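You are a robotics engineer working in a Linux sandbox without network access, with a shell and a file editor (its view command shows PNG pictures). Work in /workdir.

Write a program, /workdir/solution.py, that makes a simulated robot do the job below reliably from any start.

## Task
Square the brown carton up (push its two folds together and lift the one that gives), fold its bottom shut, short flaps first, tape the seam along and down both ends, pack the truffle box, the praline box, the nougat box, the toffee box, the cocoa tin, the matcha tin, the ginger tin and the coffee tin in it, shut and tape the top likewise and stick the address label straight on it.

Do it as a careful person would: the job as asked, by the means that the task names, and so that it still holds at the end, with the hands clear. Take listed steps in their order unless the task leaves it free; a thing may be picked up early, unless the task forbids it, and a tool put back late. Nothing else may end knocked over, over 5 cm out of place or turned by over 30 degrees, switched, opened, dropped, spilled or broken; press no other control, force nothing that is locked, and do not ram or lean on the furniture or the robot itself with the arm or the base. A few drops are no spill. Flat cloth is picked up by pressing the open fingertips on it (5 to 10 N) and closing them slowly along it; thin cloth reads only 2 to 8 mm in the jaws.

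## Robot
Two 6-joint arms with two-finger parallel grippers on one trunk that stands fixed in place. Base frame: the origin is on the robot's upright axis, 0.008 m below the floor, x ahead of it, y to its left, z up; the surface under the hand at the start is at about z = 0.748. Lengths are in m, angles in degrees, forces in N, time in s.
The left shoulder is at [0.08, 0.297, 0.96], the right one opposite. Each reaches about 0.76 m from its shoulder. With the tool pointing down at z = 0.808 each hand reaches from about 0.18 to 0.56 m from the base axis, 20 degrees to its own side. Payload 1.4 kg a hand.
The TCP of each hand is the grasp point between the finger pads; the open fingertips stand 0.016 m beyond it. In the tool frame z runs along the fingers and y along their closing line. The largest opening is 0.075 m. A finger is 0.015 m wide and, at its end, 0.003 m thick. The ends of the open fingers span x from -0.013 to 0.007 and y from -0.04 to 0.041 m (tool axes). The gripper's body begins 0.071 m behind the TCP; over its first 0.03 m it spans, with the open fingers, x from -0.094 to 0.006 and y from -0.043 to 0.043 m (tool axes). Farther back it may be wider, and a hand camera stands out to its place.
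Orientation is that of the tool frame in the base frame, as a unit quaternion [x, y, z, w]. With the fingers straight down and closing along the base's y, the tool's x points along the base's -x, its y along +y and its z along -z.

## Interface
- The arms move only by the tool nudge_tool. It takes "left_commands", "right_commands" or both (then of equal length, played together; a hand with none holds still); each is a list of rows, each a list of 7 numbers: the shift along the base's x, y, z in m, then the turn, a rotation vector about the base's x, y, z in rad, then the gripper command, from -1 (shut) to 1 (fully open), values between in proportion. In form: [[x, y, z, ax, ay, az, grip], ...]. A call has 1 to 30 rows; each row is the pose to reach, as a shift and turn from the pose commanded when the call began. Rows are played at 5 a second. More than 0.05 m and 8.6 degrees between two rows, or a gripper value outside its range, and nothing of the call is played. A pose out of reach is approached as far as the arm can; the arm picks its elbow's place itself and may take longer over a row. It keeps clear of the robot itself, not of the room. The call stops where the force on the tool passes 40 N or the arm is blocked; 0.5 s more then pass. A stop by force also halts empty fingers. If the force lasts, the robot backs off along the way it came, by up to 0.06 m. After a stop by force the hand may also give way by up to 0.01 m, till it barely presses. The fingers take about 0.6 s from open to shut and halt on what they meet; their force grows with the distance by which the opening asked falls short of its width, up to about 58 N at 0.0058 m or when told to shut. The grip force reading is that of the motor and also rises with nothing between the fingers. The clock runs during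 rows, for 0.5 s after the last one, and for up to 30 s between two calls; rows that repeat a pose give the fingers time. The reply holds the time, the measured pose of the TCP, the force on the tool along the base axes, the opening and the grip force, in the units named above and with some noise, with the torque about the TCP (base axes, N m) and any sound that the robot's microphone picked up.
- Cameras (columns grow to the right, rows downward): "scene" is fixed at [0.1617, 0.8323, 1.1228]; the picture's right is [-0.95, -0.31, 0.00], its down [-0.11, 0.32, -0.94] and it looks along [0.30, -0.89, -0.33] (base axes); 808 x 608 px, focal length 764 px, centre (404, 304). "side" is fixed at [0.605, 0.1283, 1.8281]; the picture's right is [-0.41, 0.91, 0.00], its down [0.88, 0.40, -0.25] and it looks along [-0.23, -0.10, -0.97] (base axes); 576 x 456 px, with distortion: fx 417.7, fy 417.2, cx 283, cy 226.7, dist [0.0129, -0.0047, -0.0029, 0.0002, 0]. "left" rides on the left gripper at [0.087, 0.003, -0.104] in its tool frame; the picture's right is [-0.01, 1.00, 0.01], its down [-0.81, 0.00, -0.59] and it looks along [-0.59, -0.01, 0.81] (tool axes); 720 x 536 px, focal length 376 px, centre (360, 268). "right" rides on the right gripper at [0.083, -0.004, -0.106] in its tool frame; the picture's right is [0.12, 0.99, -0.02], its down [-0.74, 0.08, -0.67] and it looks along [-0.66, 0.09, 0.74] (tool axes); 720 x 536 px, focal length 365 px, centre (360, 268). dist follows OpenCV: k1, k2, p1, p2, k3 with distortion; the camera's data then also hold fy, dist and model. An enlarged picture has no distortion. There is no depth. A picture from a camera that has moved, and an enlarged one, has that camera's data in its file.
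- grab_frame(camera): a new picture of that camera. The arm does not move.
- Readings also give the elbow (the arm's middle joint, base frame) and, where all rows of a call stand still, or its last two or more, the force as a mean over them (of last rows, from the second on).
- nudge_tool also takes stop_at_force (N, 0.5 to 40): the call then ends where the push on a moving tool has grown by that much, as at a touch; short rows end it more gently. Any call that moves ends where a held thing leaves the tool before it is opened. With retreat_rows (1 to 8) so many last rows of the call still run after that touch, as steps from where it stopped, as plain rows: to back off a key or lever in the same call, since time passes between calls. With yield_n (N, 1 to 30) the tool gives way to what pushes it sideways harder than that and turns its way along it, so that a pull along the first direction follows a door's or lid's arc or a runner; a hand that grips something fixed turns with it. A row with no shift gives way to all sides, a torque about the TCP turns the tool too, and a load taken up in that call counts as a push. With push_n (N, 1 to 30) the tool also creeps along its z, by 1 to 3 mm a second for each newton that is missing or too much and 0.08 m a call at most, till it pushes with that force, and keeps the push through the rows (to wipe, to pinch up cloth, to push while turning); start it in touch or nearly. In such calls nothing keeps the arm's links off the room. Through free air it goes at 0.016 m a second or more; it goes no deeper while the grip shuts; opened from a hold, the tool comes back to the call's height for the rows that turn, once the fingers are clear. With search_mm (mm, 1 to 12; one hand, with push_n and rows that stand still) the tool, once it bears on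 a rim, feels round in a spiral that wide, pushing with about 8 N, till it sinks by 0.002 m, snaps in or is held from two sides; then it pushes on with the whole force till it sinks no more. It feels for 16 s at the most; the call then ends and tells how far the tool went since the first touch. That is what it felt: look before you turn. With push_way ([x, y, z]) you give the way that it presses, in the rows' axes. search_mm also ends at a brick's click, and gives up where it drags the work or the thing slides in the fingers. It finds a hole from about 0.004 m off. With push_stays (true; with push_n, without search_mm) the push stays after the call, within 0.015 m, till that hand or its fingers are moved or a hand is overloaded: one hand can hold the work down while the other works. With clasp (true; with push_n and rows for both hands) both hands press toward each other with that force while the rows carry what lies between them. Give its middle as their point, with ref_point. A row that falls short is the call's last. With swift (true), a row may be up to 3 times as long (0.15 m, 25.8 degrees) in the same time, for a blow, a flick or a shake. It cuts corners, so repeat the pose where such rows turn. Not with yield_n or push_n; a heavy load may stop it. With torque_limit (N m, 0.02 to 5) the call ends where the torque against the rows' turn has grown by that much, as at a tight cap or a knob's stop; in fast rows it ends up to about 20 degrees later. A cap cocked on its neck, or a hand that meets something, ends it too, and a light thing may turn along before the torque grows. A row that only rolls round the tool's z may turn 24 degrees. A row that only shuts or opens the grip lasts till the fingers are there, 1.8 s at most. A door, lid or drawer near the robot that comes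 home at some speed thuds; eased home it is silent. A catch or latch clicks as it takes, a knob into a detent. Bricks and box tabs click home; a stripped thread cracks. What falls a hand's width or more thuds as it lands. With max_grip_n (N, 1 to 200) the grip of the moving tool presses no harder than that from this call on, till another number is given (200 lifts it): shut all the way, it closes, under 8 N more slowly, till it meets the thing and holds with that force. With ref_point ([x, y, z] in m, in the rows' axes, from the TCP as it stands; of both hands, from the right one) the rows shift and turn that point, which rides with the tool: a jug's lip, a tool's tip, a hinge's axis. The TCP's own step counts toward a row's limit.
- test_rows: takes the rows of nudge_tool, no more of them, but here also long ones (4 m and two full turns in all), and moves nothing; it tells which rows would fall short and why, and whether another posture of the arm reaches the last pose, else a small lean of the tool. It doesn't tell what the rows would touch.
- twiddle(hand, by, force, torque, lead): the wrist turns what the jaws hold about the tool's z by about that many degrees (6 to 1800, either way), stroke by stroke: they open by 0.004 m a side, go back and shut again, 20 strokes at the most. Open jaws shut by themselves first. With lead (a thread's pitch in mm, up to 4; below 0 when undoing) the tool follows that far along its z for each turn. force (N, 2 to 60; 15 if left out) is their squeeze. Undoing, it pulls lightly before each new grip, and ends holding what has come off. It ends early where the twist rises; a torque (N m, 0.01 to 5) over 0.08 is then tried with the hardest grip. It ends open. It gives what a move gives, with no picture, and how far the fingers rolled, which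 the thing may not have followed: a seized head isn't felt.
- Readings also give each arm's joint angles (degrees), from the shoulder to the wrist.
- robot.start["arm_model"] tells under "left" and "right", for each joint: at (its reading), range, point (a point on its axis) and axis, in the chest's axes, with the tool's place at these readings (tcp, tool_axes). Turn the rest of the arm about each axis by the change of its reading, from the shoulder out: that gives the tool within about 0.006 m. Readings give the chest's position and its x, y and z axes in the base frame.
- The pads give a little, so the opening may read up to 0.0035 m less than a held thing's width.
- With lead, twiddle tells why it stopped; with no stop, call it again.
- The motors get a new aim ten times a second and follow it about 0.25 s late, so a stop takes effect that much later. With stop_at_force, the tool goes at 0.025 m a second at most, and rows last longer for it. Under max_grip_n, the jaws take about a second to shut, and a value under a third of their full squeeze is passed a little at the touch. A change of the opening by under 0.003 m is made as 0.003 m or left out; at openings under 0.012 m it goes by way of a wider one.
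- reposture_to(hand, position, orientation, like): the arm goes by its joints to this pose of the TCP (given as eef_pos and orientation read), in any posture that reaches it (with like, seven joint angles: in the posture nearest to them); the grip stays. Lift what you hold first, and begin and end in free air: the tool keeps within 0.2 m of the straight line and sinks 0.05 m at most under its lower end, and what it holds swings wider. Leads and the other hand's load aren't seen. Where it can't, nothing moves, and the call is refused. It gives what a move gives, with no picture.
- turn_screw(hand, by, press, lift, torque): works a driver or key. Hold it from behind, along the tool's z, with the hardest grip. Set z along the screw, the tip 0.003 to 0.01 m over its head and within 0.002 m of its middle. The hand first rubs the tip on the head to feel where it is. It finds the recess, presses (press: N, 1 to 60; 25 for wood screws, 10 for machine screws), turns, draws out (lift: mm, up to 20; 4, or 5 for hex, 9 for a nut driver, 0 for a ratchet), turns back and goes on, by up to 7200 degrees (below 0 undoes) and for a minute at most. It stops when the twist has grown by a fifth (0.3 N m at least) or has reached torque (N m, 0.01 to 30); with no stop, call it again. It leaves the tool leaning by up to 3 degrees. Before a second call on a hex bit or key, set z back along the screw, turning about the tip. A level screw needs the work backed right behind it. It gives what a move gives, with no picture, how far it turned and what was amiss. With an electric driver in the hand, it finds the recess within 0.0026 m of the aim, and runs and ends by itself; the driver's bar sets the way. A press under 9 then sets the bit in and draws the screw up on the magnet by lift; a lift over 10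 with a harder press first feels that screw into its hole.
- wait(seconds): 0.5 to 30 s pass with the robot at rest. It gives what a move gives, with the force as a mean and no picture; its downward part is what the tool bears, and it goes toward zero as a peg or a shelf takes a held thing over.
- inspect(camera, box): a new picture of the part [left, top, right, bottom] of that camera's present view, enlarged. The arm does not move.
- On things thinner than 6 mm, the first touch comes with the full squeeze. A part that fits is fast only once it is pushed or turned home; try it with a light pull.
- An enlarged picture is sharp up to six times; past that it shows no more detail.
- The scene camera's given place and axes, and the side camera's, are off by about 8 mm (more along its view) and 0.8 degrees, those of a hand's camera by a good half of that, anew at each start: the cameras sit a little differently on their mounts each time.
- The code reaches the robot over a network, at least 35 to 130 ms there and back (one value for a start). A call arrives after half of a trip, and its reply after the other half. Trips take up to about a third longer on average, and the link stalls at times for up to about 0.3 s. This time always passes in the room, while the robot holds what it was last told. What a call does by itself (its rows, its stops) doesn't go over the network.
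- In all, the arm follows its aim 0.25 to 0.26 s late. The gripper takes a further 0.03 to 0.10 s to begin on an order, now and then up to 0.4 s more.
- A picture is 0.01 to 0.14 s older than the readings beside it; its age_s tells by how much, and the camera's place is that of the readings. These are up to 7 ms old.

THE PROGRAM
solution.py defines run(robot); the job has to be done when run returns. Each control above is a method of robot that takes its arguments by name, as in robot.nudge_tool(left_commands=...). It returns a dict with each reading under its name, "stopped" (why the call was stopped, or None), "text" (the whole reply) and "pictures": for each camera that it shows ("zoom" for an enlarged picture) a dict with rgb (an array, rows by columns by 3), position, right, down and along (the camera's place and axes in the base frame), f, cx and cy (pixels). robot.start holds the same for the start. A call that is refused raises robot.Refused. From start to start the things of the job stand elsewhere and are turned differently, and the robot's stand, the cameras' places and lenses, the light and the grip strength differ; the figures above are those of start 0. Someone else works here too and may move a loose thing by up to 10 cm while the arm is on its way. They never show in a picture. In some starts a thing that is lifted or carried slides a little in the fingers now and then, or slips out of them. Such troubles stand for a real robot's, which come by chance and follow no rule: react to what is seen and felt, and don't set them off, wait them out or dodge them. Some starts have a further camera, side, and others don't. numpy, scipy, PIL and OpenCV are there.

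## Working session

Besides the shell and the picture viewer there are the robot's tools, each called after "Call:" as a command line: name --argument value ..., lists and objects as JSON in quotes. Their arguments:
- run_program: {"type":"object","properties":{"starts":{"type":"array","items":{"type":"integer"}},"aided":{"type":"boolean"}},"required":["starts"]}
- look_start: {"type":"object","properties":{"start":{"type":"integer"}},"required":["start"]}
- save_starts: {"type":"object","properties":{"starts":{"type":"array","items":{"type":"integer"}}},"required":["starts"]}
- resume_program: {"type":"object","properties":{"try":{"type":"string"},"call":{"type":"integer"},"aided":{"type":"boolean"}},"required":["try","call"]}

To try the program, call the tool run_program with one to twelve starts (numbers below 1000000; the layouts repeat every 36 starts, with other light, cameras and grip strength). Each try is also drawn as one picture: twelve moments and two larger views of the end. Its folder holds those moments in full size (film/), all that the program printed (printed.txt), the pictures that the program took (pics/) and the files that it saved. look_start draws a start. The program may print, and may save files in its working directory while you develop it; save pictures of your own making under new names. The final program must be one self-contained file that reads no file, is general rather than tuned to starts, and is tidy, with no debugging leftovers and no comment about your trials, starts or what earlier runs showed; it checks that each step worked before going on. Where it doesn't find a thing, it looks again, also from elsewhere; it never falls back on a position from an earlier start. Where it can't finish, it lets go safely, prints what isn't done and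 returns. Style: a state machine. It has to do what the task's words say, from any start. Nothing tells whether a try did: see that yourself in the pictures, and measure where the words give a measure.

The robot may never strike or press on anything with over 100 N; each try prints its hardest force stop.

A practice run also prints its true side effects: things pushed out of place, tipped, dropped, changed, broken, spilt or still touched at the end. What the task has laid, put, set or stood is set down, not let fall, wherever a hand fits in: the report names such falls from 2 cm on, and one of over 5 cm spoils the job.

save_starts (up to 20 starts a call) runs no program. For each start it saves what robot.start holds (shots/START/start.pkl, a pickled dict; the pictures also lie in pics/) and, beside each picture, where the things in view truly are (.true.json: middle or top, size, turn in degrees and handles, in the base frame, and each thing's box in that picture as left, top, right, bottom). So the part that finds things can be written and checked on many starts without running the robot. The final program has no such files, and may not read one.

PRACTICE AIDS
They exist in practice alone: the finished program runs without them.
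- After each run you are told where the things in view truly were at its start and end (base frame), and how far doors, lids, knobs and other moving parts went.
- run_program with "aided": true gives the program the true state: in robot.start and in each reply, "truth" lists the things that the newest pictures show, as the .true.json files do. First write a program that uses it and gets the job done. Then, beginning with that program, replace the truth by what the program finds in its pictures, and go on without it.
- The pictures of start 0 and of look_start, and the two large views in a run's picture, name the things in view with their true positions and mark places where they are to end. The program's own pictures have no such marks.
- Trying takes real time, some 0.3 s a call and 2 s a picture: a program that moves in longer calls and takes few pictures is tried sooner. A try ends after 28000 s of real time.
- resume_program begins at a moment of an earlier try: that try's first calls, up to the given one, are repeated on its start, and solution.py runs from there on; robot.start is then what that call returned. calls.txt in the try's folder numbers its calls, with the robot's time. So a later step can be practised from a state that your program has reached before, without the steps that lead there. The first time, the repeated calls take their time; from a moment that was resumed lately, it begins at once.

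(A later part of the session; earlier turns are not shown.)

```bash
cd /workdir/dev; cat core.py rig.py
```

```text
import math
import numpy as np
import cv2
from scipy.spatial.transform import Rotation

X, Y, Z = np.eye(3)


# ---------------------------------------------------------------- geometry

def vec(*a):
    return np.array(a, float)


def norm(v):
    return float(np.linalg.norm(v))


def unit(v):
    return np.asarray(v, float) / norm(v)


def sin(deg):
    return math.sin(math.radians(deg))


def cos(deg):
    return math.cos(math.radians(deg))


def heading(deg):
    return vec(cos(deg), sin(deg), 0)


def bearing(v):
    return math.degrees(math.atan2(v[1], v[0]))


def wrap(deg, period=360):
    return (deg + period / 2) % period - period / 2


def expm(w):
    return cv2.Rodrigues(np.asarray(w, float))[0]


def rot(axis, deg):
    return expm(unit(axis) * math.radians(deg))


def rotvec(R):
    return Rotation.from_matrix(R).as_rotvec()


def angle(A, B):
    return math.degrees(norm(rotvec(A @ B.T)))


def frame(z, x):
    """Tool axes with the fingers along z and the camera's side toward x."""
    z = unit(z)
    x = unit(x - z * np.dot(x, z))
    return np.column_stack([x, np.cross(z, x), z])


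class Pose:
    """A place and three axes. `a @ b` chains two poses or carries points (rows) out of frame a."""

    def __init__(self, p=(0, 0, 0), R=np.eye(3)):
        self.p, self.R = np.array(p, float), np.array(R, float)

    def __matmul__(self, other):
        if isinstance(other, Pose):
            return Pose(self.p + self.R @ other.p, self.R @ other.R)
        return np.asarray(other, float) @ self.R.T + self.p

    def __add__(self, shift):
        return Pose(self.p + shift, self.R)

    def inv(self):
        return Pose(-self.R.T @ self.p, self.R.T)

    def toward(self, other, s):
        return Pose(self.p + (other.p - self.p) * s, expm(rotvec(other.R @ self.R.T) * s) @ self.R)

    def back(self, d):
        """The tool drawn back along its fingers."""
        return self + -d * self.R[:, 2]


def twist(x):
    return Pose(x[:3], expm(x[3:]))


def flat(p, yaw):
    return Pose(p, rot(Z, yaw))


# ---------------------------------------------------------------- kinematics

TIP = vec(-.003, 0, .016)
STIFFNESS = vec(80, 80, 80, 10, 10, 10)


def tip_at(point, R, tip=TIP):
    return Pose(point - R @ tip, R)


def hand_balls(opening):
    """Balls (x, y, z, radius) that fill the gripper, in tool axes."""
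    balls = []
    for z, xs, out, r in ((.011, (-.008, .002), .002, .005), (0, (-.009, .001), .003, .007),
                          (-.018, (-.022, -.002), .005, .010), (-.038, (-.048, -.026, -.005), .008, .013),
                          (-.058, (-.082, -.055, -.03, -.007), .011, .014)):
        balls += [(x, s * (opening / 2 + out), z, r) for x in xs for s in (1, -1)]
    balls += [(x, y, -.086, .023) for x in (-.075, -.044, -.013) for y in (-.024, .024)]
    balls += [(-.044, 0, -.125, .04), (-.044, 0, -.166, .042), (.095, 0, -.118, .019)]
    balls += [(x, 0, -.125, .009) for x in (.01, .03, .05, .07)]
    return np.array(balls)


class Chain:
    """One arm: base yaw, three pitch joints, wrist yaw and roll."""
    USED = [0, 1, 3, 4, 5, 6]
    LEVEL = np.radians([0, 0, 90, 0, 90, 0])

    def __init__(self, model, chest):
        used = self.USED
        self.limits = np.radians(model['range'])[used]
        self.zero = np.radians(model['at'])[used]
        self.points = chest @ np.array(model['point'])[used]
        self.axes = np.array([unit(chest.R @ model['axis'][i]) for i in used])
        self.tool = chest @ Pose(model['tcp'], Rotation.from_matrix(np.array(model['tool_axes']).T).as_matrix())
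        self.tool, self.points, self.axes = self.joints(self.LEVEL)
        self.zero = self.LEVEL
        base, shoulder, elbow, pitch, yaw, roll = self.points
        self.base, self.shoulder = base, shoulder
        self.upper, self.fore, self.neck = norm(elbow - shoulder), norm(pitch - elbow), yaw[0] - pitch[0]
        self.bend = math.atan2(pitch[2] - elbow[2], pitch[0] - elbow[0])
        centre = vec(yaw[0], roll[1], roll[2])
        self.wrist = self.tool.inv() @ centre
        self.sign = np.sign([self.axes[0, 2], 1, 1, 1, self.axes[4, 2], self.axes[5, 0]])
        links = [(1, shoulder + (elbow - shoulder) * s, .048) for s in (0, .25, .5, .75, 1)]
        links += [(2, pitch - X * d, .04) for d in (0, .05, .1, .15, .2)]
        links += [(3, centre + Z * .055, .04), (3, (pitch + centre) / 2 + Z * .035, .036)]
        self.link, self.link_ball = [k[0] for k in links], np.array([[*k[1], k[2]] for k in links])

    def frames(self, Q):
        """Turn and shift of each link for rows of joint angles."""
        R, t, out = np.eye(3)[None], np.zeros((1, 3)), []
        for axis, point, a in zip(self.axes, self.points, (np.atleast_2d(Q) - self.zero).T):
            K = np.cross(np.eye(3), axis)
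            step = np.eye(3) + np.sin(a)[:, None, None] * K + (1 - np.cos(a))[:, None, None] * (K @ K)
            t = t + (R @ (point - step @ point)[..., None])[..., 0]
            R = R @ step
            out.append((R, t))
        return out

    def joints(self, q):
        links = [Pose(t[0], R[0]) for R, t in self.frames(q)]
        return (links[-1] @ self.tool, np.array([k @ p for k, p in zip(links, self.points)]),
                np.array([k.R @ a for k, a in zip(links, self.axes)]))

    def pose(self, q):
        R, t = self.frames(q)[-1]
        return Pose(t[0], R[0]) @ self.tool

    def balls(self, Q, hand):
        """Centres (rows, balls, 3) and radii of the arm's balls, then of the given ones of the hand."""
        links = self.frames(Q)
        arm = np.stack([links[i][0] @ b[:3] + links[i][1] for i, b in zip(self.link, self.link_ball)], 1)
        R, t = links[-1]
        tool = (self.tool @ hand[:, :3]) @ R.transpose(0, 2, 1) + t[:, None]
        return np.concatenate([arm, tool], 1), np.r_[self.link_ball[:, 3], hand[:, 3]]

    def solve_all(self, P, R):
        """Joint angles for rows of tool places and axes, and their margins in degrees (below 0: out of reach)."""
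        w = P + R @ self.wrist - self.base
        turn = np.arctan2(w[:, 1], w[:, 0])
        c, s = np.cos(turn), np.sin(turn)
        yaw = np.arcsin(np.clip(c * R[:, 1, 2] - s * R[:, 0, 2], -1, 1))
        pitch = (np.arctan2(-R[:, 2, 2], c * R[:, 0, 2] + s * R[:, 1, 2]) + np.pi / 2) % (2 * np.pi) - np.pi / 2
        roll = np.arctan2(c * R[:, 1, 0] - s * R[:, 0, 0], c * R[:, 1, 1] - s * R[:, 0, 1])
        a = np.hypot(w[:, 0], w[:, 1]) - (self.shoulder[0] - self.base[0]) - self.neck * np.cos(pitch)
        b = w[:, 2] - (self.shoulder[2] - self.base[2]) + self.neck * np.sin(pitch)
        d = np.hypot(a, b)
        elbow = np.arccos(np.clip((d * d - self.upper ** 2 - self.fore ** 2) / (2 * self.upper * self.fore), -1, 1))
        lift = np.arctan2(a, b) - np.arctan2(self.fore * np.sin(elbow), self.upper + self.fore * np.cos(elbow))
        elbow += self.bend - np.pi / 2
        Q = self.LEVEL + self.sign * np.column_stack([turn, lift, elbow, pitch - lift - elbow, yaw, roll])
        margin = np.degrees(np.minimum(Q - self.limits[:, 0], self.limits[:, 1] - Q).min(1))
        return Q, np.minimum(margin, (self.upper + self.fore - d) * 1000)

    def solve(self, pose):
        Q, margin = self.solve_all(pose.p[None], pose.R[None])
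        return Q[0], margin[0]

    def strain(self, q, forces):
        """How far the soft joints give while the arm exerts (force, point) pairs."""
        _, points, axes = self.joints(q)
        return sum(np.sum(axes * np.cross(at - points, force), 1) for force, at in forces) / STIFFNESS


# ---------------------------------------------------------------- room and paths

class Block:
    """An obstacle: a box with a pose and half sizes."""

    def __init__(self, pose, half):
        self.pose, self.half = pose, np.array(half, float)

    def distance(self, points):
        d = np.abs((points - self.pose.p) @ self.pose.R) - self.half
        return np.sqrt((np.maximum(d, 0) ** 2).sum(-1)) + np.minimum(d.max(-1), 0)


ROBOT = [Block(Pose((.02, 0, .62)), (.125, .45, .27)), Block(Pose((-.03, 0, 1.2)), (.075, .075, .5))]


def gap_between(a, b):
    """Least gap between two sets of balls, row by row."""
    d = np.linalg.norm(a[0][:, :, None] - b[0][:, None], axis=-1) - a[1][:, None] - b[1]
    return d.min((1, 2))


class Space:
    """The room as one arm has it, with its hand's balls and the other arm's."""

    def __init__(self, chain, hand, blocks, other=None):
        self.chain, self.hand, self.blocks, self.other = chain, hand, ROBOT + list(blocks), other
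        self.slack = np.r_[np.full(len(chain.link), .008), np.clip(np.linalg.norm(hand[:, :3], axis=1) * .05, 0, .008)]

    def gaps(self, Q):
        centres, radii = self.chain.balls(Q, self.hand)
        centres, radii = centres[:, 2:], (radii + self.slack)[2:]
        gap = np.min([(b.distance(centres) - radii).min(1) for b in self.blocks], 0)
        own = len(self.chain.link) - 2
        gap = np.minimum(gap, .02 + gap_between((centres[:, :3], radii[:3]), (centres[:, own:], radii[own:])))
        if self.other is not None:
            gap = np.minimum(gap, gap_between((centres, radii), self.other) - .01)
        return gap

    def route(self, q0, q1, margin=.02):
        """Joint way points from q0 to q1. Near its two ends the way may be as tight as they are."""
        ends = np.array([q0, q1])
        tight = np.minimum(self.gaps(ends) - .001, margin)

        def free(a, b):
            Q = np.linspace(a, b, int(np.abs(b - a).max() / .025) + 2)
            away = np.abs(Q[:, None] - ends).max(2)
            return (self.gaps(Q) >= np.minimum((tight + np.maximum(away - .03, 0) * .03).min(1), margin)).all()

        if free(q0, q1):
            return [q0, q1]
        rng = np.random.default_rng(0)
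        low = np.maximum(self.chain.limits[:, 0] + .1, ends.min(0) - .8)
        high = np.minimum(self.chain.limits[:, 1] - .1, ends.max(0) + .8)
        low[2] = max(low[2], .5)
        trees = [[(q0, None)], [(q1, None)]]
        for i in range(3000):
            tree, other = trees[i % 2], trees[1 - i % 2]
            aim = rng.uniform(low, high)
            near = min(tree, key=lambda node: norm(node[0] - aim))
            new = near[0] + (aim - near[0]) * min(1, rng.uniform(.15, .7) / norm(aim - near[0]))
            if not free(near[0], new):
                continue
            tree.append((new, near))
            meet = min(other, key=lambda node: norm(node[0] - new))
            if free(new, meet[0]):
                halves = [[], []]
                for half, node in ((halves[i % 2], tree[-1]), (halves[1 - i % 2], meet)):
                    while node:
                        half.append(node[0])
                        node = node[1]
                return shortened(halves[0][::-1] + halves[1], free, rng)
        return None


def shortened(way, free, rng):
    for _ in range(60):
        if len(way) < 3:
            break
        i, j = sorted(rng.choice(len(way) - 1, 2, replace=False))
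        a, b = (way[k] + (way[k + 1] - way[k]) * rng.uniform() for k in (i, j))
        if free(way[i], way[j + 1]):
            way = way[:i + 1] + way[j + 1:]
        elif free(a, b):
            way = way[:i + 1] + [a, b] + way[j + 1:]
    return way


# ---------------------------------------------------------------- moving the arms

class Trouble(Exception):
    """A step did not work."""


class Aim:
    """A way point: tool pose, the force to exert at a tool point there, and the jaws' opening (None: as before)."""

    def __init__(self, pose, force=(0, 0, 0), opening=None, at=TIP):
        self.pose, self.force, self.opening, self.at = pose, np.array(force, float), opening, at

    def toward(self, other, s):
        pose = self.pose.toward(other.pose, s)
        start, end = self.pose @ other.at, other.pose @ other.at
        return Aim(tip_at(start + (end - start) * s, pose.R, other.at), self.force + (other.force - self.force) * s,
                   other.opening, other.at)


class Arm:
    FULL = .075
    MOST = np.radians([5, 5, 5, 14, 14, 8])

    def __init__(self, name, model, reading):
        self.name = name
        self.chain = Chain(model, Pose(reading['chest position']))
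        self.offsets, self.mount = np.zeros(6), Pose()
        self.load, self.weight = np.zeros((0, 4)), (0, TIP)
        self.read(reading)
        self.opening = self.width
        self.restart()

    def read(self, reading):
        key = self.name + '_'
        self.read_pose = Pose(reading[key + 'eef_pos'], Rotation.from_quat(reading[key + 'orientation']).as_matrix())
        self.read_q = self.solve(self.read_pose)[0]
        self.force = np.array(reading.get(key + 'mean force', reading[key + 'ft_force']))
        self.width, self.squeeze = reading[key + 'gripper_width'], reading[key + 'gripper_force']

    def restart(self):
        """After a stop the arm is told to stay where it is."""
        self.command, self.aim, self.bias = self.read_pose, Aim(self.pose), np.zeros(6)

    @property
    def q(self):
        return self.read_q + self.offsets

    @property
    def pose(self):
        return self.chain.pose(self.q)

    def solve(self, pose):
        return self.chain.solve(pose)

    def reach(self, pose):
        return self.solve(pose)[1]

    def hand(self, opening=None):
        return np.vstack([hand_balls(self.width if opening is None else opening), self.load])

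    def balls(self, q=None):
        return self.chain.balls(self.q if q is None else q, self.hand())

    def row(self, aim):
        """The command that brings the soft arm, with its offsets, to an aim."""
        q = self.solve(aim.pose)[0]
        strain = self.chain.strain(q, [(aim.force, aim.pose @ aim.at), (Z * self.weight[0], aim.pose @ self.weight[1])])
        return self.chain.pose(np.clip(q + strain + self.bias - self.offsets, *(self.chain.limits + (.02, -.02)).T))

    def lag(self):
        """How far the tool's working point is from its aim."""
        return self.aim.pose @ self.aim.at - self.pose @ self.aim.at

    def correct(self, gain=1):
        """Add to the joints' commands what they fell short by."""
        self.bias = np.clip(self.bias + gain * (self.solve(self.aim.pose)[0] - self.q), -self.MOST, self.MOST)


class Rig:
    """Both arms and the cameras."""

    def __init__(self, robot, model):
        self.robot = robot
        self.left, self.right = self.arms = [Arm(name, model[name], robot.start) for name in ('left', 'right')]

    def other(self, arm):
        return self.right if arm is self.left else self.left

    def call(self, name, **arguments):
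        try:
            reply = getattr(self.robot, name)(**arguments)
        except self.robot.Refused as refusal:
            raise Trouble(f'{name} was refused: {refusal}')
        if 'left_eef_pos' in reply:
            for arm in self.arms:
                arm.read(reply)
        return reply

    def play(self, rows, **options):
        """Play rows of aims, equally many for each arm. Returns why it stopped early, or None."""
        lists = {}
        for arm, aims in rows.items():
            lists[arm], opening = [], arm.opening
            for aim in aims:
                if arm.reach(aim.pose) < -1:
                    raise Trouble(f'the {arm.name} hand does not reach {np.round(aim.pose.p, 3)}')
                opening = opening if aim.opening is None else aim.opening
                lists[arm].append((arm.row(aim), opening, aim))
        steps = [{arm: (arm.command, arm.opening, arm.aim) for arm in lists}]
        for row in zip(*lists.values()):
            last, row = steps[-1], dict(zip(lists, row))
            n = max(int(max(norm(row[a][0].p - last[a][0].p) / .048, angle(row[a][0].R, last[a][0].R) / 8.3)) for a in row)
            steps += [{a: (last[a][0].toward(row[a][0], (i + 1) / (n + 1)), *row[a][1:]) for a in row} for i in range(n + 1)]
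        for i in range(1, len(steps), 30):
            part = steps[i:i + 30]
            commands = {arm.name + '_commands': [
                [*map(float, step[arm][0].p - arm.command.p), *map(float, rotvec(step[arm][0].R @ arm.command.R.T)),
                 float(np.clip(2 * step[arm][1] / Arm.FULL - 1, -1, 1))] for step in part] for arm in lists}
            reply = self.call('nudge_tool', **commands, **options)
            stopped = reply['stopped'] or ('out of reach' if 'out of reach' in reply['text'] else None)
            for arm in lists:
                arm.command, arm.opening, arm.aim = part[-1][arm]
                if stopped:
                    arm.restart()
            if stopped:
                return stopped
        return None

    def go(self, ways, speed=.1, spin=30, hold=0, **options):
        """Move along straight lines through way points (poses or aims), the arms in step."""
        ways = {arm: [w if isinstance(w, Aim) else Aim(w) for w in (way if isinstance(way, list) else [way])]
                for arm, way in ways.items()}
        rows, last = {arm: [] for arm in ways}, {arm: arm.aim for arm in ways}
        for i in range(max(map(len, ways.values()))):
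            aims = {arm: way[min(i, len(way) - 1)] for arm, way in ways.items()}
            seconds = max(max(norm(a.pose @ a.at - last[arm].pose @ a.at) / speed, angle(a.pose.R, last[arm].pose.R) / spin,
                              norm(a.force - last[arm].force) / 15) for arm, a in aims.items())
            n = max(1, math.ceil(seconds * 5 - .2))
            for arm, aim in aims.items():
                rows[arm] += [last[arm].toward(aim, (j + 1) / n) for j in range(n)]
            last = aims
        return self.play({arm: row + row[-1:] * hold for arm, row in rows.items()}, **options)

    def jaws(self, arm, opening, hold=2, **options):
        aim = arm.aim
        return self.play({arm: [Aim(aim.pose, aim.force, opening, aim.at)] * (1 + hold)}, **options)

    def settle(self, *arms, tolerance=.0015, tries=3):
        """Make up for friction and load until the tools are where they are aimed."""
        for _ in range(tries):
            late = [arm for arm in arms if norm(arm.lag()) > tolerance]
            if not late:
                return
            for arm in late:
                arm.correct()
            self.play({arm: [arm.aim] * 2 for arm in late})

    def creep(self, ways, speed=.06, **options):
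        """Follow way points one call at a time, each made up for how far the soft arms fell short of the last."""
        for i in range(max(map(len, ways.values()))):
            for arm in ways:
                arm.correct(.9)
            stopped = self.go({arm: way[min(i, len(way) - 1)] for arm, way in ways.items()}, speed, hold=1, **options)
            if stopped:
                return stopped
        return None

    def space(self, arm, blocks, opening=None, other=True):
        opening = max(arm.width, opening or 0)
        return Space(arm.chain, arm.hand(opening), blocks, self.other(arm).balls() if other else None)

    def travel(self, goals, blocks, opening=None, margin=.02, pace=1.):
        """Bring the hands to poses by a free way: together where that is clear, else one after the other."""
        ends = {}
        for arm, pose in goals.items():
            ends[arm], reach = arm.solve(pose)
            if reach < 0:
                raise Trouble(f'the {arm.name} hand does not reach {np.round(pose.p, 3)}')
        rows = None
        if len(goals) == 2:
            ways = {arm: self.space(arm, blocks, opening, False).route(arm.q, q, margin) for arm, q in ends.items()}
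            if all(ways.values()):
                rows = {arm: joint_rows(arm.chain, way, pace) for arm, way in ways.items()}
                n = max(map(len, rows.values()))
                rows = {arm: np.array(r + r[-1:] * (n - len(r))) for arm, r in rows.items()}
                gaps = gap_between(*(arm.balls(r) for arm, r in rows.items()))
                if gaps.min() < min(.04, gaps[0] - .002, gaps[-1] - .002):
                    rows = None
        if rows:
            return self.follow(rows, opening)
        waiting = list(goals)
        while waiting:
            for arm in waiting:
                space = self.space(arm, blocks, opening)
                way = space.route(arm.q, ends[arm], margin) if len(waiting) == 1 or space.gaps(ends[arm])[0] > -.01 else None
                if way:
                    break
            else:
                raise Trouble(f'no free way for the {arm.name} hand')
            self.follow({arm: joint_rows(arm.chain, way, pace)}, opening)
            waiting.remove(arm)

    def follow(self, rows, opening):
        for arm in rows:
            arm.bias = np.zeros(6)
        stopped = self.play({arm: [Aim(arm.chain.pose(q), opening=opening) for q in r] for arm, r in rows.items()})
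        if stopped:
            raise Trouble(f'an arm was stopped on its way: {stopped}')


def joint_rows(chain, way, pace):
    """Rows along joint way points, with a short rest at each sharp corner."""
    rows = []
    for i, (a, b) in enumerate(zip(way, way[1:])):
        if i and np.dot(unit(b - a + 1e-9), unit(a - way[i - 1] + 1e-9)) < .7:
            rows.append(a)
        poses = [chain.pose(q) for q in np.linspace(a, b, 5)]
        length = sum(max(norm(u.p - v.p) / .04, angle(u.R, v.R) / 8) for u, v in zip(poses, poses[1:]))
        rows += list(np.linspace(a, b, int(max(length, np.abs(b - a).max() / .15) / pace) + 2)[1:])
    return rows
```

```bash
cd /workdir/dev; cat see.py box.py
```

```text
# ---------------------------------------------------------------- pictures

def chroma(rgb):
    logs = np.log(rgb + 6)
    return np.stack([logs[..., 0] - logs[..., 1], logs[..., 2] - logs[..., 1]], -1)


class View:
    """A picture, balanced on its greys, and its camera (x right, y down, z along)."""

    def __init__(self, data, grey=None):
        rgb, self.f, self.centre = np.asarray(data['rgb']), data['f'], vec(data['cx'], data['cy']) - .5
        self.pose = Pose(data['position'], frame(data['along'], vec(*data['right'])))
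        if data.get('dist') is not None:
            K, plain = (np.array([[self.f, 0, self.centre[0]], [0, fy, self.centre[1]], [0, 0, 1]]) for fy in (data['fy'], self.f))
            rgb = cv2.undistort(rgb, K, np.array(data['dist']), None, plain)
        rgb = cv2.GaussianBlur(rgb.astype(np.float32), (0, 0), .7)
        self.size = vec(*rgb.shape[1::-1])
        few = rgb[::6, ::6].reshape(-1, 3)
        few = few[(few.max(1) < 250) & (few.max(1) > .5 * np.percentile(few.max(1), 85))]
        tints, self.grey = chroma(few), np.zeros(2) if grey is None else grey
        for width in (.25, .12, .06, .04) if grey is None else (.06, .04):
            near = np.linalg.norm(tints - self.grey, axis=1) < width
            if near.sum() > 150:
                self.grey = np.median(tints[near], 0)
        self.white = np.median(few[near, 1]) if near.sum() > 150 else 170.
        self.rgb = rgb * np.exp([-self.grey[0], 0, -self.grey[1]]).astype(np.float32)
        self.hue, self.strength, self.light = cv2.split(cv2.cvtColor(self.rgb / self.white, cv2.COLOR_RGB2HSV))
        self.focus, self.doubt = 0, np.repeat([.0015, .003], 3)
        self.masks = {}

    def project(self, points, pose=None):
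        pose = pose or self.pose
        q = (points - pose.p) @ pose.R
        return q[..., :2] / np.maximum(q[..., 2:], .02) * self.f + self.centre

    def rays(self, pixels, pose=None):
        flat_rays = (pixels - self.centre) / self.f
        return np.concatenate([flat_rays, np.ones_like(flat_rays[..., :1])], -1) @ (pose or self.pose).R.T

    def shows(self, pixels, border=0):
        return ((pixels >= border) & (pixels <= self.size - 1 - border)).all(-1)

    def moved(self, pose, change):
        """The camera shifted, and turned about the point that it is surest of."""
        return pose @ Pose(Z * self.focus) @ twist(change) @ Pose(-Z * self.focus)

    def mask(self, colour):
        """1 where the picture has this colour, -1 where it has another, 0 where it is too dark to tell."""
        if colour not in self.masks:
            hue, spread, weakest, strongest = colour
            alike = np.minimum((spread - np.abs(wrap(self.hue - hue))) / 4, np.minimum(self.strength - weakest, strongest - self.strength) / .08)
            self.masks[colour] = np.clip(alike, -1, 1) * np.clip((self.light - .2) / .15, np.where(alike > 0, .3, 0), 1).astype(np.float32)
        return self.masks[colour]


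def sample(image, pixels):
    flat_pixels = pixels.reshape(len(pixels), -1, 2).astype(np.float32)
    return cv2.remap(image, flat_pixels, None, cv2.INTER_LINEAR).reshape(pixels.shape[:-1] + image.shape[2:])


# ---------------------------------------------------------------- fitting shapes to pictures

class Solid:
    """A prism: a convex outline (anticlockwise in the pose's xy) between two heights."""

    def __init__(self, pose, outline, low, high, colour, fluted=False):
        self.n, self.colour, self.fluted = len(outline), colour, fluted
        self.corners = pose @ np.column_stack([np.tile(outline, (2, 1)), np.repeat([low, high], self.n)])

    def faces(self):
        """Outward normals and offsets of the sides, then of the bottom and the top."""
        low, up = self.corners[:self.n], unit(self.corners[self.n] - self.corners[0])
        normals = np.cross(np.roll(low, -1, 0) - low, up)
        normals = np.vstack([normals / np.linalg.norm(normals, axis=1)[:, None], -up, up])
        return normals, (normals * np.vstack([low, low[0], self.corners[self.n]])).sum(1)

    def rim(self, eye):
        """Pairs of corners between a face that the eye sees and one that it doesn't."""
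        normals, offsets = self.faces()
        seen, n = normals @ eye > offsets, self.n
        pairs = [(i, i + n) for i in range(n) if seen[i] != seen[i - 1]]
        return pairs + [(i + k * n, (i + 1) % n + k * n) for k in (0, 1) for i in range(n) if seen[i] != seen[n + k]]

    def met(self, eye, rays):
        """How far along each ray it is met (infinite for a miss)."""
        normals, offsets = self.faces()
        slope = rays @ normals.T
        t = (offsets - normals @ eye) / np.where(np.abs(slope) < 1e-9, 1e-9, slope)
        enter, leave = np.where(slope < 0, t, 0).max(1), np.where(slope < 0, np.inf, t).min(1)
        return np.where(enter < leave, enter, np.inf)


def oblong(x0, x1, y0, y1):
    return np.array([(x0, y0), (x1, y0), (x1, y1), (x0, y1)])


def disc(x, y, radius, n=20):
    return np.array([(x + radius * cos(a), y + radius * sin(a)) for a in np.arange(n) * 360 / n])


def marks(solids, view, pose, step):
    """Points on the outlines and fluted edges that a camera sees: weights of all corners, pixels, normals, kinds."""
    corners, first, weights, tangents, owners = np.vstack([s.corners for s in solids]), 0, [], [], []
    for k, solid in enumerate(solids):
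        lines = [((i,), (j,), False) for i, j in solid.rim(pose.p)] if solid.colour else []
        if solid.fluted and (pose.p - solid.corners[4]) @ unit(solid.corners[4] - solid.corners[0]) > .2 * norm(pose.p - solid.corners[4]):
            lines.append(((4, 5), (6, 7), True))
        for a, b, fluted in lines:
            ends = np.zeros((2, len(corners)))
            ends[0, first + np.array(a)], ends[1, first + np.array(b)] = 1 / len(a), 1 / len(b)
            p, q = ends @ corners
            n = int(np.clip(norm(q - p) * view.f / norm((p + q) / 2 - pose.p) / step + .5, 0, 40))
            share = ((np.arange(n) + .5) / max(n, 1))[:, None]
            weights.append(ends[0] * (1 - share) + ends[1] * share)
            tangents += [unit(q - p)] * n
            owners += [(k, fluted)] * n
        first += len(solid.corners)
    if not owners:
        return None
    weights, (owners, fluted) = np.vstack(weights), np.array(owners).T
    points = weights @ corners
    pixels = view.project(points, pose)
    along = view.project(points + np.array(tangents) * .001, pose) - pixels
    normals = along[:, ::-1] * (1, -1) / (np.linalg.norm(along, axis=1)[:, None] + 1e-9)
    middles = view.project(np.array([s.corners.mean(0) for s in solids])[owners] * .02 + points * .98, pose)
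    normals *= np.where(((pixels - middles) * normals).sum(1) < 0, -1, 1)[:, None]
    depth = (points - pose.p) @ pose.R[:, 2]
    keep = view.shows(pixels, 3) & (depth > .04)
    straight, beside = view.rays(pixels, pose), view.rays(pixels + normals * 1.2, pose)
    for solid in solids:
        keep &= solid.met(pose.p, straight) > depth - .003
        alike = np.array([s.colour == solid.colour for s in solids])[owners]
        keep &= np.isinf(solid.met(pose.p, beside)) | ~alike | (fluted > 0)
    return weights[keep], pixels[keep], normals[keep], owners[keep], fluted[keep] > 0, depth[keep]


def offsets_seen(solids, view, pixels, normals, owners, fluted, depth, reach):
    """How far along each normal the picture has that edge, and how plainly (0 to 1)."""
    span = int(np.clip(reach / 2, 3, 8))
    steps = np.arange(-reach - span - 1, reach + span + 2)
    lines = pixels[:, None] + normals[:, None] * steps[:, None]
    response = np.zeros(lines.shape[:2], np.float32)
    kernel = np.sign(np.arange(span, -span - 1, -1.))[None] / (2 * span)
    for colour in {solids[k].colour for k in owners[~fluted]}:
        mine = np.array([solids[k].colour == colour for k in owners]) & ~fluted
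        response[mine] = cv2.filter2D(sample(view.mask(colour), lines[mine]), -1, kernel) * 2 - 1
    if fluted.any():
        scale = view.f / depth[fluted, None, None, None]
        band = lines[fluted][:, :, None] + normals[fluted][:, None, None, ::-1] * (1, -1) * np.linspace(-.006, .006, 13)[:, None] * scale
        light = sample(view.light, band)
        ripple = np.abs(np.diff(light, axis=2)).mean(2) / (light.mean(2) + .1) * (sample(view.mask(BROWN), band).mean(2) > -.2)
        response[fluted] = np.tanh(cv2.GaussianBlur(ripple, (0, 1), 1.5) * 6) * 1.3 - .3
    i = (response - .3 * (steps / reach) ** 2 - 9 * (np.abs(steps) > reach)).argmax(1)
    rows = np.arange(len(i))
    near = np.clip(i[:, None] + np.arange(-2, 3), 1, len(steps) - 2)
    slope = np.linalg.norm(np.diff(sample(view.rgb, lines), axis=1), axis=2)
    peak = np.where(fluted[:, None], response[rows[:, None], near], (slope[:, 1:] + slope[:, :-1])[rows[:, None], near - 1])
    peak = (peak - peak.min(1)[:, None]) ** 2 + 1e-9
    return (steps[near] * peak).sum(1) / peak.sum(1), np.clip(response[rows, i] * 1.5, 0, 1)


class Fit:
    """Adjusts a shape's numbers, and each camera within its doubt, until the shape's edges lie on the pictures'."""

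    def __init__(self, shape, guess, doubt, views, reaches=(40, 28, 18, 12, 8, 5, 4, 3), step=9, cameras=None):
        n, cameras = len(guess), cameras or (lambda x: [view.pose for view in views])
        start, doubt = np.r_[guess, np.zeros(6 * len(views))], np.concatenate([doubt] + [v.doubt for v in views])
        x = start.copy()
        for reach in reaches:
            solids = shape(x[:n])
            corners = np.vstack([s.corners for s in solids])
            poses = cameras(x[:n])
            varied = [(np.vstack([s.corners for s in shape(y)]), cameras(y)) for y in x[:n] + np.diag(doubt[:n]) * .01]
            J, miss, trust, self.found = [np.zeros((0, len(x)))], [[]], [[]], []
            for k, view in enumerate(views):
                own = slice(n + 6 * k, n + 6 * k + 6)
                pose = view.moved(poses[k], x[own])
                seen = marks(solids, view, pose, step)
                if seen is None or not len(seen[1]):
                    continue
                weights, pixels, normals = seen[:3]
                offset, plain = offsets_seen(solids, view, *seen[1:], reach)
                points, rows = weights @ corners, np.zeros((len(pixels), len(x)))
                shifted = [view.project(weights @ c, view.moved(p[k], x[own])) for c, p in varied]
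                shifted += [view.project(points, view.moved(poses[k], y)) for y in x[own] + np.diag(view.doubt) * .01]
                rows[:, np.r_[:n, own]] = (((np.array(shifted) - pixels) * normals).sum(2) * 100).T
                J, miss, trust = J + [rows], miss + [offset], trust + [plain]
                self.found.append((view, pixels, normals, offset, plain))
            J, miss, trust = np.vstack(J), np.concatenate(miss), np.concatenate(trust)
            step_taken = np.zeros(len(x))
            for width in reach * np.array([1, .6, .4, .3, .25, .25]):
                weight = trust / (1 + ((miss - J @ step_taken) / width) ** 2) ** 2 / (1 + width) ** 2 / 3
                self.information = (J.T * weight) @ J + np.eye(len(x))
                step_taken = np.linalg.solve(self.information, (J.T * weight) @ miss + (start - x) / doubt)
            x += step_taken * doubt
        agree = trust * (np.abs(miss - J @ step_taken) < 1.5)
        self.x, self.count, self.share = x[:n], float(agree.sum()), float(agree.sum() / max(len(agree), 1))
        self.error = np.sqrt(np.diag(np.linalg.inv(self.information)))[:n] * doubt[:n]
        self.poses = [view.moved(*k) for view, k in zip(views, zip(cameras(self.x), x[n:].reshape(-1, 6)))]


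BROWN = (35, 12, .22, .72)


# ---------------------------------------------------------------- the carton

LONG, SHORT, WALL, FLAP, BOARD = .23, .16, .101, .08, .0035
SLOTS = (.0043, .0043)


class Carton:
    """The upright carton. Its frame lies in the middle of the upper hinges, x toward the right end."""

    def __init__(self, pose, depth, corner=90):
        self.pose, self.depth, self.corner = pose, depth, corner
        self.folds = {'left': 0, 'right': 0, 'front': 0, 'back': 0}

    def hinge(self, side):
        """Middle of a flap's hinge, the wall's outward normal and half the hinge's length."""
        u, up = self.pose.R[:, 0], self.pose.R[:, 2]
        across = self.pose.R @ heading(self.corner)
        sign = 1 if side in ('right', 'back') else -1
        if side in ('front', 'back'):
            return self.pose.p + sign * across * SHORT / 2, sign * np.cross(up, u), LONG / 2
        return self.pose.p + sign * u * LONG / 2 - up * BOARD, sign * np.cross(across, up), SHORT / 2

    def flap(self, side, fold):
        """Frame on the middle of the hinge: z toward the flap's free edge, x out of its outer face."""
        at, out, _ = self.hinge(side)
        up = self.pose.R[:, 2]
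        return Pose(at, frame(cos(fold) * up - sin(fold) * out, cos(fold) * out + sin(fold) * up))

    def blocks(self, without=()):
        blocks = []
        for side, fold in self.folds.items():
            half = self.hinge(side)[2]
            blocks.append(Block(self.flap(side, 0) @ Pose((0, 0, -self.depth / 2)), (.002, half, self.depth / 2)))
            if side not in without:
                blocks.append(Block(self.flap(side, fold) @ Pose((0, 0, FLAP / 2)), (.002, half, FLAP / 2)))
        return blocks

    def solids(self, legs=True, slots=None):
        slots = slots or SLOTS
        solids = []
        for side, fold in self.folds.items():
            half, short = self.hinge(side)[2], side in ('left', 'right')
            wall, height, cut = self.flap(side, 0), WALL - 2 * BOARD * short, slots[short]
            solids += [Solid(wall, oblong(0, BOARD, -half, half), -height, 0, BROWN),
                       Solid(self.flap(side, fold), oblong(0, BOARD, cut - half, half - cut), 0, FLAP, BROWN, True)]
            if legs:
                solids.append(Solid(wall @ Pose((0, 0, -height), rot(X, 180)), oblong(0, BOARD, cut - half, half - cut), 0, FLAP, BROWN, True))
        return solids


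# ---------------------------------------------------------------- choosing the hand's attitude

def attitudes(step=10):
    """Tool axes that point level or below, with every roll."""
    out = []
    for lean in range(0, 91, step):
        for toward in np.linspace(0, 360, max(1, round(360 / step * sin(lean))), endpoint=False):
            tip = rot(heading(toward - 90), lean) @ frame(-Z, -X)
            out += [tip @ rot(Z, roll) for roll in range(0, 360, step)]
    return np.array(out)


ATTITUDES = attitudes()
FINGER_TIP = np.array([(x, y, .016) for x in (-.013, .007) for y in (-.0023, .0023)])
FINGER_ROOT = np.array([(x, s * y, -.062) for x, y in ((-.07, .012), (.007, .024)) for s in (1, -1)])
```

```bash
cd /workdir/dev; cat fold.py xlib.py mk.sh; for f in e13.py e14.py e15.py e16.py; do echo "### $f"; cat $f; done
```

```text
def merit(b, arm, way, blocks, opening=0, other=True):
    Q, m = arm.chain.solve_all(np.array([p.p for p in way]), np.array([p.R for p in way]))
    if m.min() < 0: return m.min() / 20 - 5
    sp = b.space(arm, blocks, 0, other); sp.hand = arm.hand(opening)
    return min(m.min() / 20, sp.gaps(Q).min() / .015 + .3)


def on_flap(C, side, fold, slant, turn, off, r=.058):
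    F = C.flap(side, fold)
    return pinch(F.p + F.R[:, 1] * off, -F.R[:, 2], turn * F.R[:, 1], slant * turn, r)


def push_way(b, arm, C, side, blocks, folds, offs=(-.04, -.02, 0, .02, .04), other=True, rho=.055, verbose=True):
    at, out, half = C.hinge(side); along = np.cross(Z, out)
    R = ATTITUDES
    roots = np.einsum('nij,kj->nki', R, FINGER_ROOT - TIP)
    slants = np.degrees(np.arctan2(-roots @ out, roots @ Z))
    cam, heel = slants.max(1), slants.min(1)
    sp = b.space(arm, list(blocks) + C.blocks([side]), 0, other); sp.hand = arm.hand(0)
    layers = []
    for fold in folds:
        F = C.flap(side, fold); normal = F.R[:, 0]
        Rs = R[(cam < fold + 10) & (heel > fold - 172)]
        tips = np.einsum('nij,kj->nki', Rs, FINGER_TIP)
        P = F @ vec(BOARD, 0, rho) - Rs @ TIP + normal * ((Rs @ TIP) @ normal - (tips @ normal).min(1))[:, None]
        O = np.repeat(offs, len(P)); P = np.tile(P, (len(offs), 1)) + O[:, None] * along; Rs = np.tile(Rs, (len(offs), 1, 1))
        Q, m = arm.chain.solve_all(P, Rs)
        k = np.flatnonzero(m > 3)
        if not len(k): return None
        score = np.minimum(m[k] / 20, sp.gaps(Q[k]) / .015 + .2).clip(max=1)
        order = np.argsort(-score + np.abs(O[k]))[:1500]; order = order[score[order] > 0]
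        if not len(order): print('none at', fold); return None
        k = k[order]
        layers.append((P[k], Rs[k], O[k], score[order]))
    cost, back = (1 - layers[0][3]) ** 2, []
    for a, c in zip(layers, layers[1:]):
        total = cost[:, None] + (3 - a[1].reshape(-1, 9) @ c[1].reshape(-1, 9).T) * 2 + ((a[2][:, None] - c[2]) / .08) ** 2
        back.append(total.argmin(0)); cost = total.min(0) + (1 - c[3]) ** 2
    i = [cost.argmin()]
    for k in back[::-1]: i.append(k[i[-1]])
    way = [Pose(l[0][j], l[1][j]) for l, j in zip(layers, i[::-1])]
    if verbose: print(arm.name, side, round(cost.min(), 2), [(round(float(l[3][j]), 1), float(l[2][j])) for l, j in zip(layers, i[::-1])], [(int(bearing(p.R[:, 2])), int(math.degrees(math.acos(-p.R[2, 2].clip(-1,1)))), int(bearing(p.R[:, 0]))) for p in way])
    return way


def crease_way(C, side, cam, lv, lu, off, deep=.03):
    """One finger folds the flap in, the other ends outside the wall."""
    at, out, half = C.hinge(side); along = np.cross(Z, out)
    R = rot(out, lv) @ rot(along, lu) @ frame(-Z, cam * along)
    s = -np.sign(R[:, 1] @ out)
    corner = max((-.013, .007), key=lambda x: -R[2, 0] * x)
    way = []
    for a, rho in [(-22, .058), (-8, .058)] + [(a, .058) for a in range(5, 96, 10)] + [(108, .058), (122, deep / sin(32))]:
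        K = vec(corner, s * (.0375 + .0023 * (a < 90)), .016)
        way.append(Aim(tip_at(C.flap(side, a) @ vec(BOARD, 0, rho) + along * off, R, K), opening=.075, at=K))
    return way


def best(options, score):
    scored = sorted(((score(*o), o) for o in options), key=lambda k: -k[0])
    print('best', [(round(float(s), 2), o) for s, o in scored[:4]])
    return scored[0][1]


def edge_way(C, side, cam, lean, off, deep=.045, start=0, force=7, shift=0):
    """The fingertips lie across the flap's free edge and press it down along its arc."""
    at, out, half = C.hinge(side); along = np.cross(Z, out)
    R = rot(out, lean) @ frame(-Z, cam * out)
    way = []
    for a in [start] + [a for a in (6, 13, 22, 32, 42, 52) if start + 4 < a]:
        point = C.flap(side, a) @ vec(BOARD * (.5 + .5 * min(a / 30, 1)), 0, FLAP) + along * off + out * shift
        way.append(Aim(tip_at(point, R), -Z * np.interp(a, (20, 50), (force, 4))))
    point = at - out * .06 + along * off + out * shift
    way += [Aim(tip_at(point + Z * h, R), -Z * 4) for h in np.linspace(min(.03, way[-1].pose.p[2] - at[2] - .03), -deep, 5)]
    return way


def press_edge(b, arm, C, side, B, deep=.045, start=0, show=True, offs=None, force=8, shift=0, cams=(1,)):
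    offs = offs or ((-.045, -.03, 0, .03, .045) if side in ('left', 'right') else (-.06, -.03, 0, .03, .06))
    blocks = B + C.blocks([side])
    o = best(product(cams, range(-50, 51, 10), offs), lambda *o: merit(b, arm, [a.pose for a in edge_way(C, side, *o, deep, start)], blocks) - abs(o[1]) / 300 - abs(o[2]))
    way = edge_way(C, side, *o, deep, start, force, shift)
    b.travel({arm: way[0].pose + Z * .012}, B + C.blocks(), opening=0); b.settle(arm)
    if show: b.pic(arm.name, f'h{b.n}')
    b.go({arm: way[0]}, speed=.03, hold=1); b.say(arm)
    for i in range(1, len(way), 3):
        for aim in way[i:i + 3]:
            lag = arm.lag()
            if lag[2] < -.016: b.say(arm); raise Trouble('jam')
            lag[2] *= i > 3
            arm.bias += .8 * (arm.solve(arm.aim.pose + lag)[0] - arm.solve(arm.aim.pose)[0])
            b.go({arm: aim}, speed=.04, hold=1)
        b.say(arm)
        if show: b.pic('side', f'p{b.n}'); b.brief('C', tag=side)
    return way


def squeeze_way(C, side, cam, lean, tilt, off, deep=.03):
    at, out, half = C.hinge(side); along = np.cross(Z, out)
    R = rot(out, lean) @ rot(along, tilt) @ frame(-Z, cam * along)
    return [tip_at(at + along * off - out * h + Z * z, R) for h, z in ((.012, .05), (.012, 0), (.012, -deep), (.003, -deep))]


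def squeeze(b, arm, C, side, B, widths=(.05, .03, .02, .012)):
    blocks = B + C.blocks([side])
    o = best(product((1, -1), range(-40, 41, 10), (-10, 0, 10), (-.04, -.02, 0, .02, .04)), lambda *o: merit(b, arm, squeeze_way(C, side, *o), blocks, .075) - abs(o[1]) / 300 - abs(o[2]) / 100 - abs(o[3]))
    way = squeeze_way(C, side, *o)
    b.travel({arm: way[0]}, B + C.blocks(), opening=.075); b.settle(arm)
    b.go({arm: [Aim(w, -Z * 3) for w in way[1:3]]}, speed=.05, hold=1); b.say(arm); b.pic('side', f'q{b.n}'); b.brief('C')
    for w in widths:
        b.go({arm: Aim(way[3], opening=w)}, hold=4); b.say(arm); print('  grip', b.reply[arm.name + '_gripper_force']); b.pic('side', f'q{b.n}'); b.brief('C'); b.pic(arm.name, f'h{b.n}'); b.brief('C')
    b.go({arm: [Aim(way[2], opening=.075), way[1], way[0]]}, speed=.03)

import pickle, os, time
from itertools import product
from PIL import Image
np.set_printoptions(precision=4, suppress=True, linewidth=170)
MODEL = pickle.load(open('/workdir/shots/0/start.pkl', 'rb'))['arm_model']
DOWN = frame(-Z, -X)


class Dev(Rig):
    def __init__(s, robot, keep=None, n=0, cal=None):
        s.n = n; s.truth = {}; s.log = []; s.extra = {}
        super().__init__(robot, robot.start.get('arm_model') or MODEL)
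        if keep:
            k = pickle.load(open('/workdir/runs/' + keep + '.pkl', 'rb'))
            s.n, s.truth, s.extra = k['n'], k['truth'], k['extra']
            for a, d in zip(s.arms, k['arms']):
                a.command = Pose(*d['command'])
                a.aim = Aim(Pose(*d['pose']), d['force'], None, d['at'])
                a.opening, a.load, a.weight, a.bias = d['rest']
                if len(a.bias) == 3: a.bias = np.zeros(6)
        if cal is not None:
            for a in s.arms:
                a.offsets, m = pickle.load(open(f'/workdir/dev/cal{cal}.pkl', 'rb'))[a.name]; a.mount = twist(m)
                if not keep or 'offsets' not in k['arms'][0] or not k['arms'][0]['offsets'].any():
                    a.aim = Aim(a.chain.pose(a.solve(a.aim.pose)[0] + a.offsets), a.aim.force, None, a.aim.at)
        s.tr(robot.start)

    def tr(s, r):
        s.last = {t['name']: t for t in r.get('truth') or []}
        s.truth.update(s.last)

    def call(s, name, **k):
        s.n += 1
        r = super().call(name, **k); s.tr(r); s.reply = r
        if name == 'nudge_tool':
            extra = [l for l in r['text'].split('\n') if not (l.startswith(('left_', 'right_', 'chest', 'time')) or 'joints allow' in l)]
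            if extra or r['stopped']: print('  !!', s.n, r['stopped'], extra)
        return r

    def say(s, *arms):
        for a in arms or s.arms:
            print(f'#{s.n} {a.name[0]} tip', a.pose @ a.aim.at, 'e', np.round((a.pose @ a.aim.at - a.aim.pose @ a.aim.at) * 1e3).astype(int), 'F', np.round(a.force, 1), 'w%.1f' % (a.width * 1e3))

    def pic(s, cam, name=None, box=None):
        r = s.call('inspect', camera=cam, box=[int(b) for b in box]) if box is not None else s.call('grab_frame', camera=cam)
        c = dict(r['pictures']['zoom' if box is not None else cam])
        rec = {k: v for k, v in c.items() if k != 'rgb'}
        rec.update(cam=cam, n=s.n, name=name, truth=dict(s.last), arms=[dict(p=a.read_pose.p, R=a.read_pose.R, q=a.read_q, w=a.width, f=a.force) for a in s.arms])
        s.log.append(rec); pickle.dump(s.log, open('log.pkl', 'wb'))
        if name: Image.fromarray(c['rgb']).save(name + '.png')
        return c

    def zoom(s, cam, base, P, rad, name):
        Q = np.array([base[k] for k in ('right', 'down', 'along')]) @ (P - base['position'])
        u = Q[:2] / Q[2] * base['f'] + [base['cx'], base['cy']]; r = rad / Q[2] * base['f']
        H, W = base['rgb'].shape[:2]
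        return s.pic(cam, name, [max(0, u[0] - r * 1.3), max(0, u[1] - r), min(W, u[0] + r * 1.3), min(H, u[1] + r)])

    def keep(s, tag):
        print('KEEP', tag, 'call', s.n)
        t = lambda P: (P.p, P.R)
        pickle.dump(dict(truth=s.truth, n=s.n, extra=s.extra, arms=[dict(command=t(a.command), offsets=a.offsets, pose=t(a.aim.pose), force=a.aim.force, at=a.aim.at, rest=(a.opening, a.load, a.weight, a.bias)) for a in s.arms]), open(f'{tag}.pkl', 'wb'))

    def brief(s, *names, tag=''):
        o = []
        for n, t in s.last.items():
            if n.startswith('brown carton') and 'inside' not in n:
                k = ''.join(w[0] for w in n.replace('back', 'Back').split()[2:]) if n != 'brown carton' else 'C'
                o.append(k + ('=%.0f' % t['now'] if 'now' in t else '') + ('@%.3f,%.3f,%.3f' % tuple(t['centre']) if k in names else ''))
        print('  T', tag, ' '.join(sorted(o)))

    def c(s, n):
        return np.array(s.truth[n if n in s.truth else 'brown carton ' + n]['centre'])

    def things(s, zt, card=.72):
        B = [Block(Pose((.6, 0, zt - .05)), (.45, .8, .05)), Block(Pose((card + .12, -.1, zt + .12)), (.12, .3, .14))]
        for n, t in s.truth.items():
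            if n.endswith(('tin', 'box')): B.append(Block(flat(t['centre'], t['yaw']), (.023, .023, .019)))
            if n == 'red tape gun' and t['tilt'] < 10: B.append(Block(flat(t['centre'], t['yaw']), (.155, .065, .03)))
            if n == 'address label': B.append(Block(flat(np.array(t['centre']) - Z * .04, t['yaw']), (.07, .1, .04)))
        return B


def clasp_pose(c, n, d, w, g=30):
    return tip_at(c - n * w, frame(cos(g) * n + sin(g) * d, d), vec(-.013, 0, .016))


def start0(b):
    from json import load
    for t in load(open('/workdir/shots/0/pics/000_side.true.json'))['things']: b.truth.setdefault(t['name'], t)
    b.truth.setdefault('red tape gun', dict(centre=[.36, -.37, .777], yaw=-8, tilt=0))


def pinch(hinge, d, e, g, r=.055):
    """Pinch a flap: d from its free edge to the hinge, e along the hinge (the way the tool slants)."""
    return Pose(hinge - d * r, frame(cos(g) * d + sin(g) * e, -e))


def true_carton(b, zt, legs=True):
    t = b.truth['brown carton']; yaw = t['yaw']
    f, k = b.c('brown carton'), b.c('back wall')
    d = rot(Z, -yaw) @ (k - f)
    mid = (f + k) / 2; h = .181 if legs else .1045
    return Carton(flat((mid[0], mid[1], zt + h), yaw), h, math.degrees(math.acos(d[0] / .16)))


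def wrench(a, about):
    """Force and moment that the arm exerts, from its joints' lag."""
    q = a.chain.solve(a.read_pose)[0]; tau = (a.chain.solve(a.command)[0] - q) * STIFFNESS
    _, P, A = a.chain.joints(q)
    J = np.hstack([np.cross(A, about - P), A])
    return np.linalg.solve(J, tau)
#!/bin/bash
cd /workdir/dev; cat core.py rig.py see.py box.py xlib.py fold.py "$@" > ../solution.py; python3 -m py_compile ../solution.py && rm -rf ../__pycache__
### e13.py

def run(robot):
    b=Dev(robot,'040_start0/right'); L,R=b.arms; zt=.748
    B=b.things(zt); b.go({L:L.aim.pose+vec(0,.1,0)})
    b.pic('side','a'); b.brief('C',tag='free'); C=true_carton(b,zt); C.folds['right']=55
    for arm,side,start in ((R,'left',0),(R,'right',52)):
        way=press_edge(b,arm,C,side,B,start=start,shift=.003)
        arm.bias*=0; b.go({arm:[way[-1].pose+Z*.09]}); C.folds[side]=70
        b.travel({arm:Pose((.3,.33 if arm is L else -.33,.97),DOWN)},B+C.blocks())
        b.pic('side',side); b.brief('C',tag='rest'); folds=C.folds; C=true_carton(b,zt); C.folds=folds
        b.keep(side)
### e14.py

def run(robot):
    b=Dev(robot,'043_start0/left'); L,R=b.arms; zt=.748
    B=b.things(zt); b.go({R:R.aim.pose+vec(-.0,-.05,0)})
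    b.pic('side','a'); b.brief('C',tag='free'); C=true_carton(b,zt); C.folds.update(right=95,left=95)
    for arm,side,start in ((L,'front',0),(L,'back',0)):
        way=press_edge(b,arm,C,side,B,deep=-.003,start=start,shift=.003,force=10,cams=(1,-1))
        b.pic('scene',side+'d'); b.brief('C')
        arm.bias*=0; b.go({arm:[way[-1].pose+Z*.09]},speed=.04); C.folds[side]=45
        b.travel({arm:Pose((.26,.3,.99),DOWN)},B+C.blocks())
        b.pic('side',side); b.brief('C',tag='rest'); folds=C.folds; C=true_carton(b,zt); C.folds=folds
        b.keep(side)
### e15.py

def run(robot):
    b=Dev(robot,'041_start0/right'); L,R=b.arms; zt=.748
    B=b.things(zt)
    b.pic('side','a'); b.brief('C',tag='free'); C=true_carton(b,zt); C.folds.update(right=70,left=60)
    for arm,side in ((R,'right'),(R,'left')):
        squeeze(b,arm,C,side,B); C.folds[side]=85
        b.travel({arm:Pose((.27,-.36,.97),DOWN)},B+C.blocks())
        b.pic('side',side); b.brief('C',tag='rest'); folds=C.folds; C=true_carton(b,zt); C.folds=folds
        b.keep(side)
### e16.py

def run(robot):
    b=Dev(robot); L,R=b.arms
    t=b.truth['brown carton']; zt=t['centre'][2]-.0015
    b.truth.setdefault('red tape gun', dict(centre=[.4, -.35, .777], yaw=-8, tilt=0))
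    B=b.things(zt)+[Block(Pose((.5,0,zt)),(.4,.7,.09))]
    mid=np.array(t['centre'])+heading(t['yaw'])*.08
    rng=np.random.default_rng(1)
    park={L:Pose((.25,.5,.97),DOWN),R:Pose((.25,-.5,.97),DOWN)}
    for arm in [R]:
        b.travel({b.other(arm):park[b.other(arm)]},B)
        c=robot.start['pictures'][arm.name]; T0=Pose(robot.start[arm.name+'_eef_pos'],Rotation.from_quat(robot.start[arm.name+'_orientation']).as_matrix())
        M=T0.inv()@Pose(c['position'],np.array([c[k] for k in ('right','down','along')]).T)
        n=60000; Rs=ATTITUDES[rng.integers(len(ATTITUDES),size=n)]
        ray=np.column_stack([rng.uniform(-.25,.25,n),rng.uniform(-.3,0,n),np.ones(n)])*rng.uniform(.25,.48,(n,1))
        P=mid-np.einsum('nij,nj->ni',Rs,M@ray)
        Q,m=arm.chain.solve_all(P,Rs); cam=P+Rs@M.p
        k=np.flatnonzero((m>12)&((cam[:,2]-zt)>.65*np.linalg.norm(cam-mid,axis=1)))[:3000]
        k=k[b.space(arm,B,.075).gaps(Q[k])>.035]
        W=vec(1.5,1.5,1.5,1,1,.6); pick=[k[0]]
        while len(pick)<14:
            d=np.linalg.norm((Q[k][:,None]-Q[pick])*W,axis=2).min(1); pick.append(k[d.argmax()])
        order=[pick.pop(0)]
        while pick: order.append(pick.pop(int(np.linalg.norm((Q[pick]-Q[order[-1]])*W,axis=1).argmin())))
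        order+= [order[i] for i in (12,8,3)]
        for j,i in enumerate(order):
            b.travel({arm:Pose(P[i],Rs[i])},B,opening=0 if j%5==4 else .075); b.go({arm:arm.aim},hold=1)
            b.pic(arm.name,f'{arm.name}{j}')
        b.travel({arm:park[arm]},B)
    b.pic('scene','scene'); b.pic('side','side')
```

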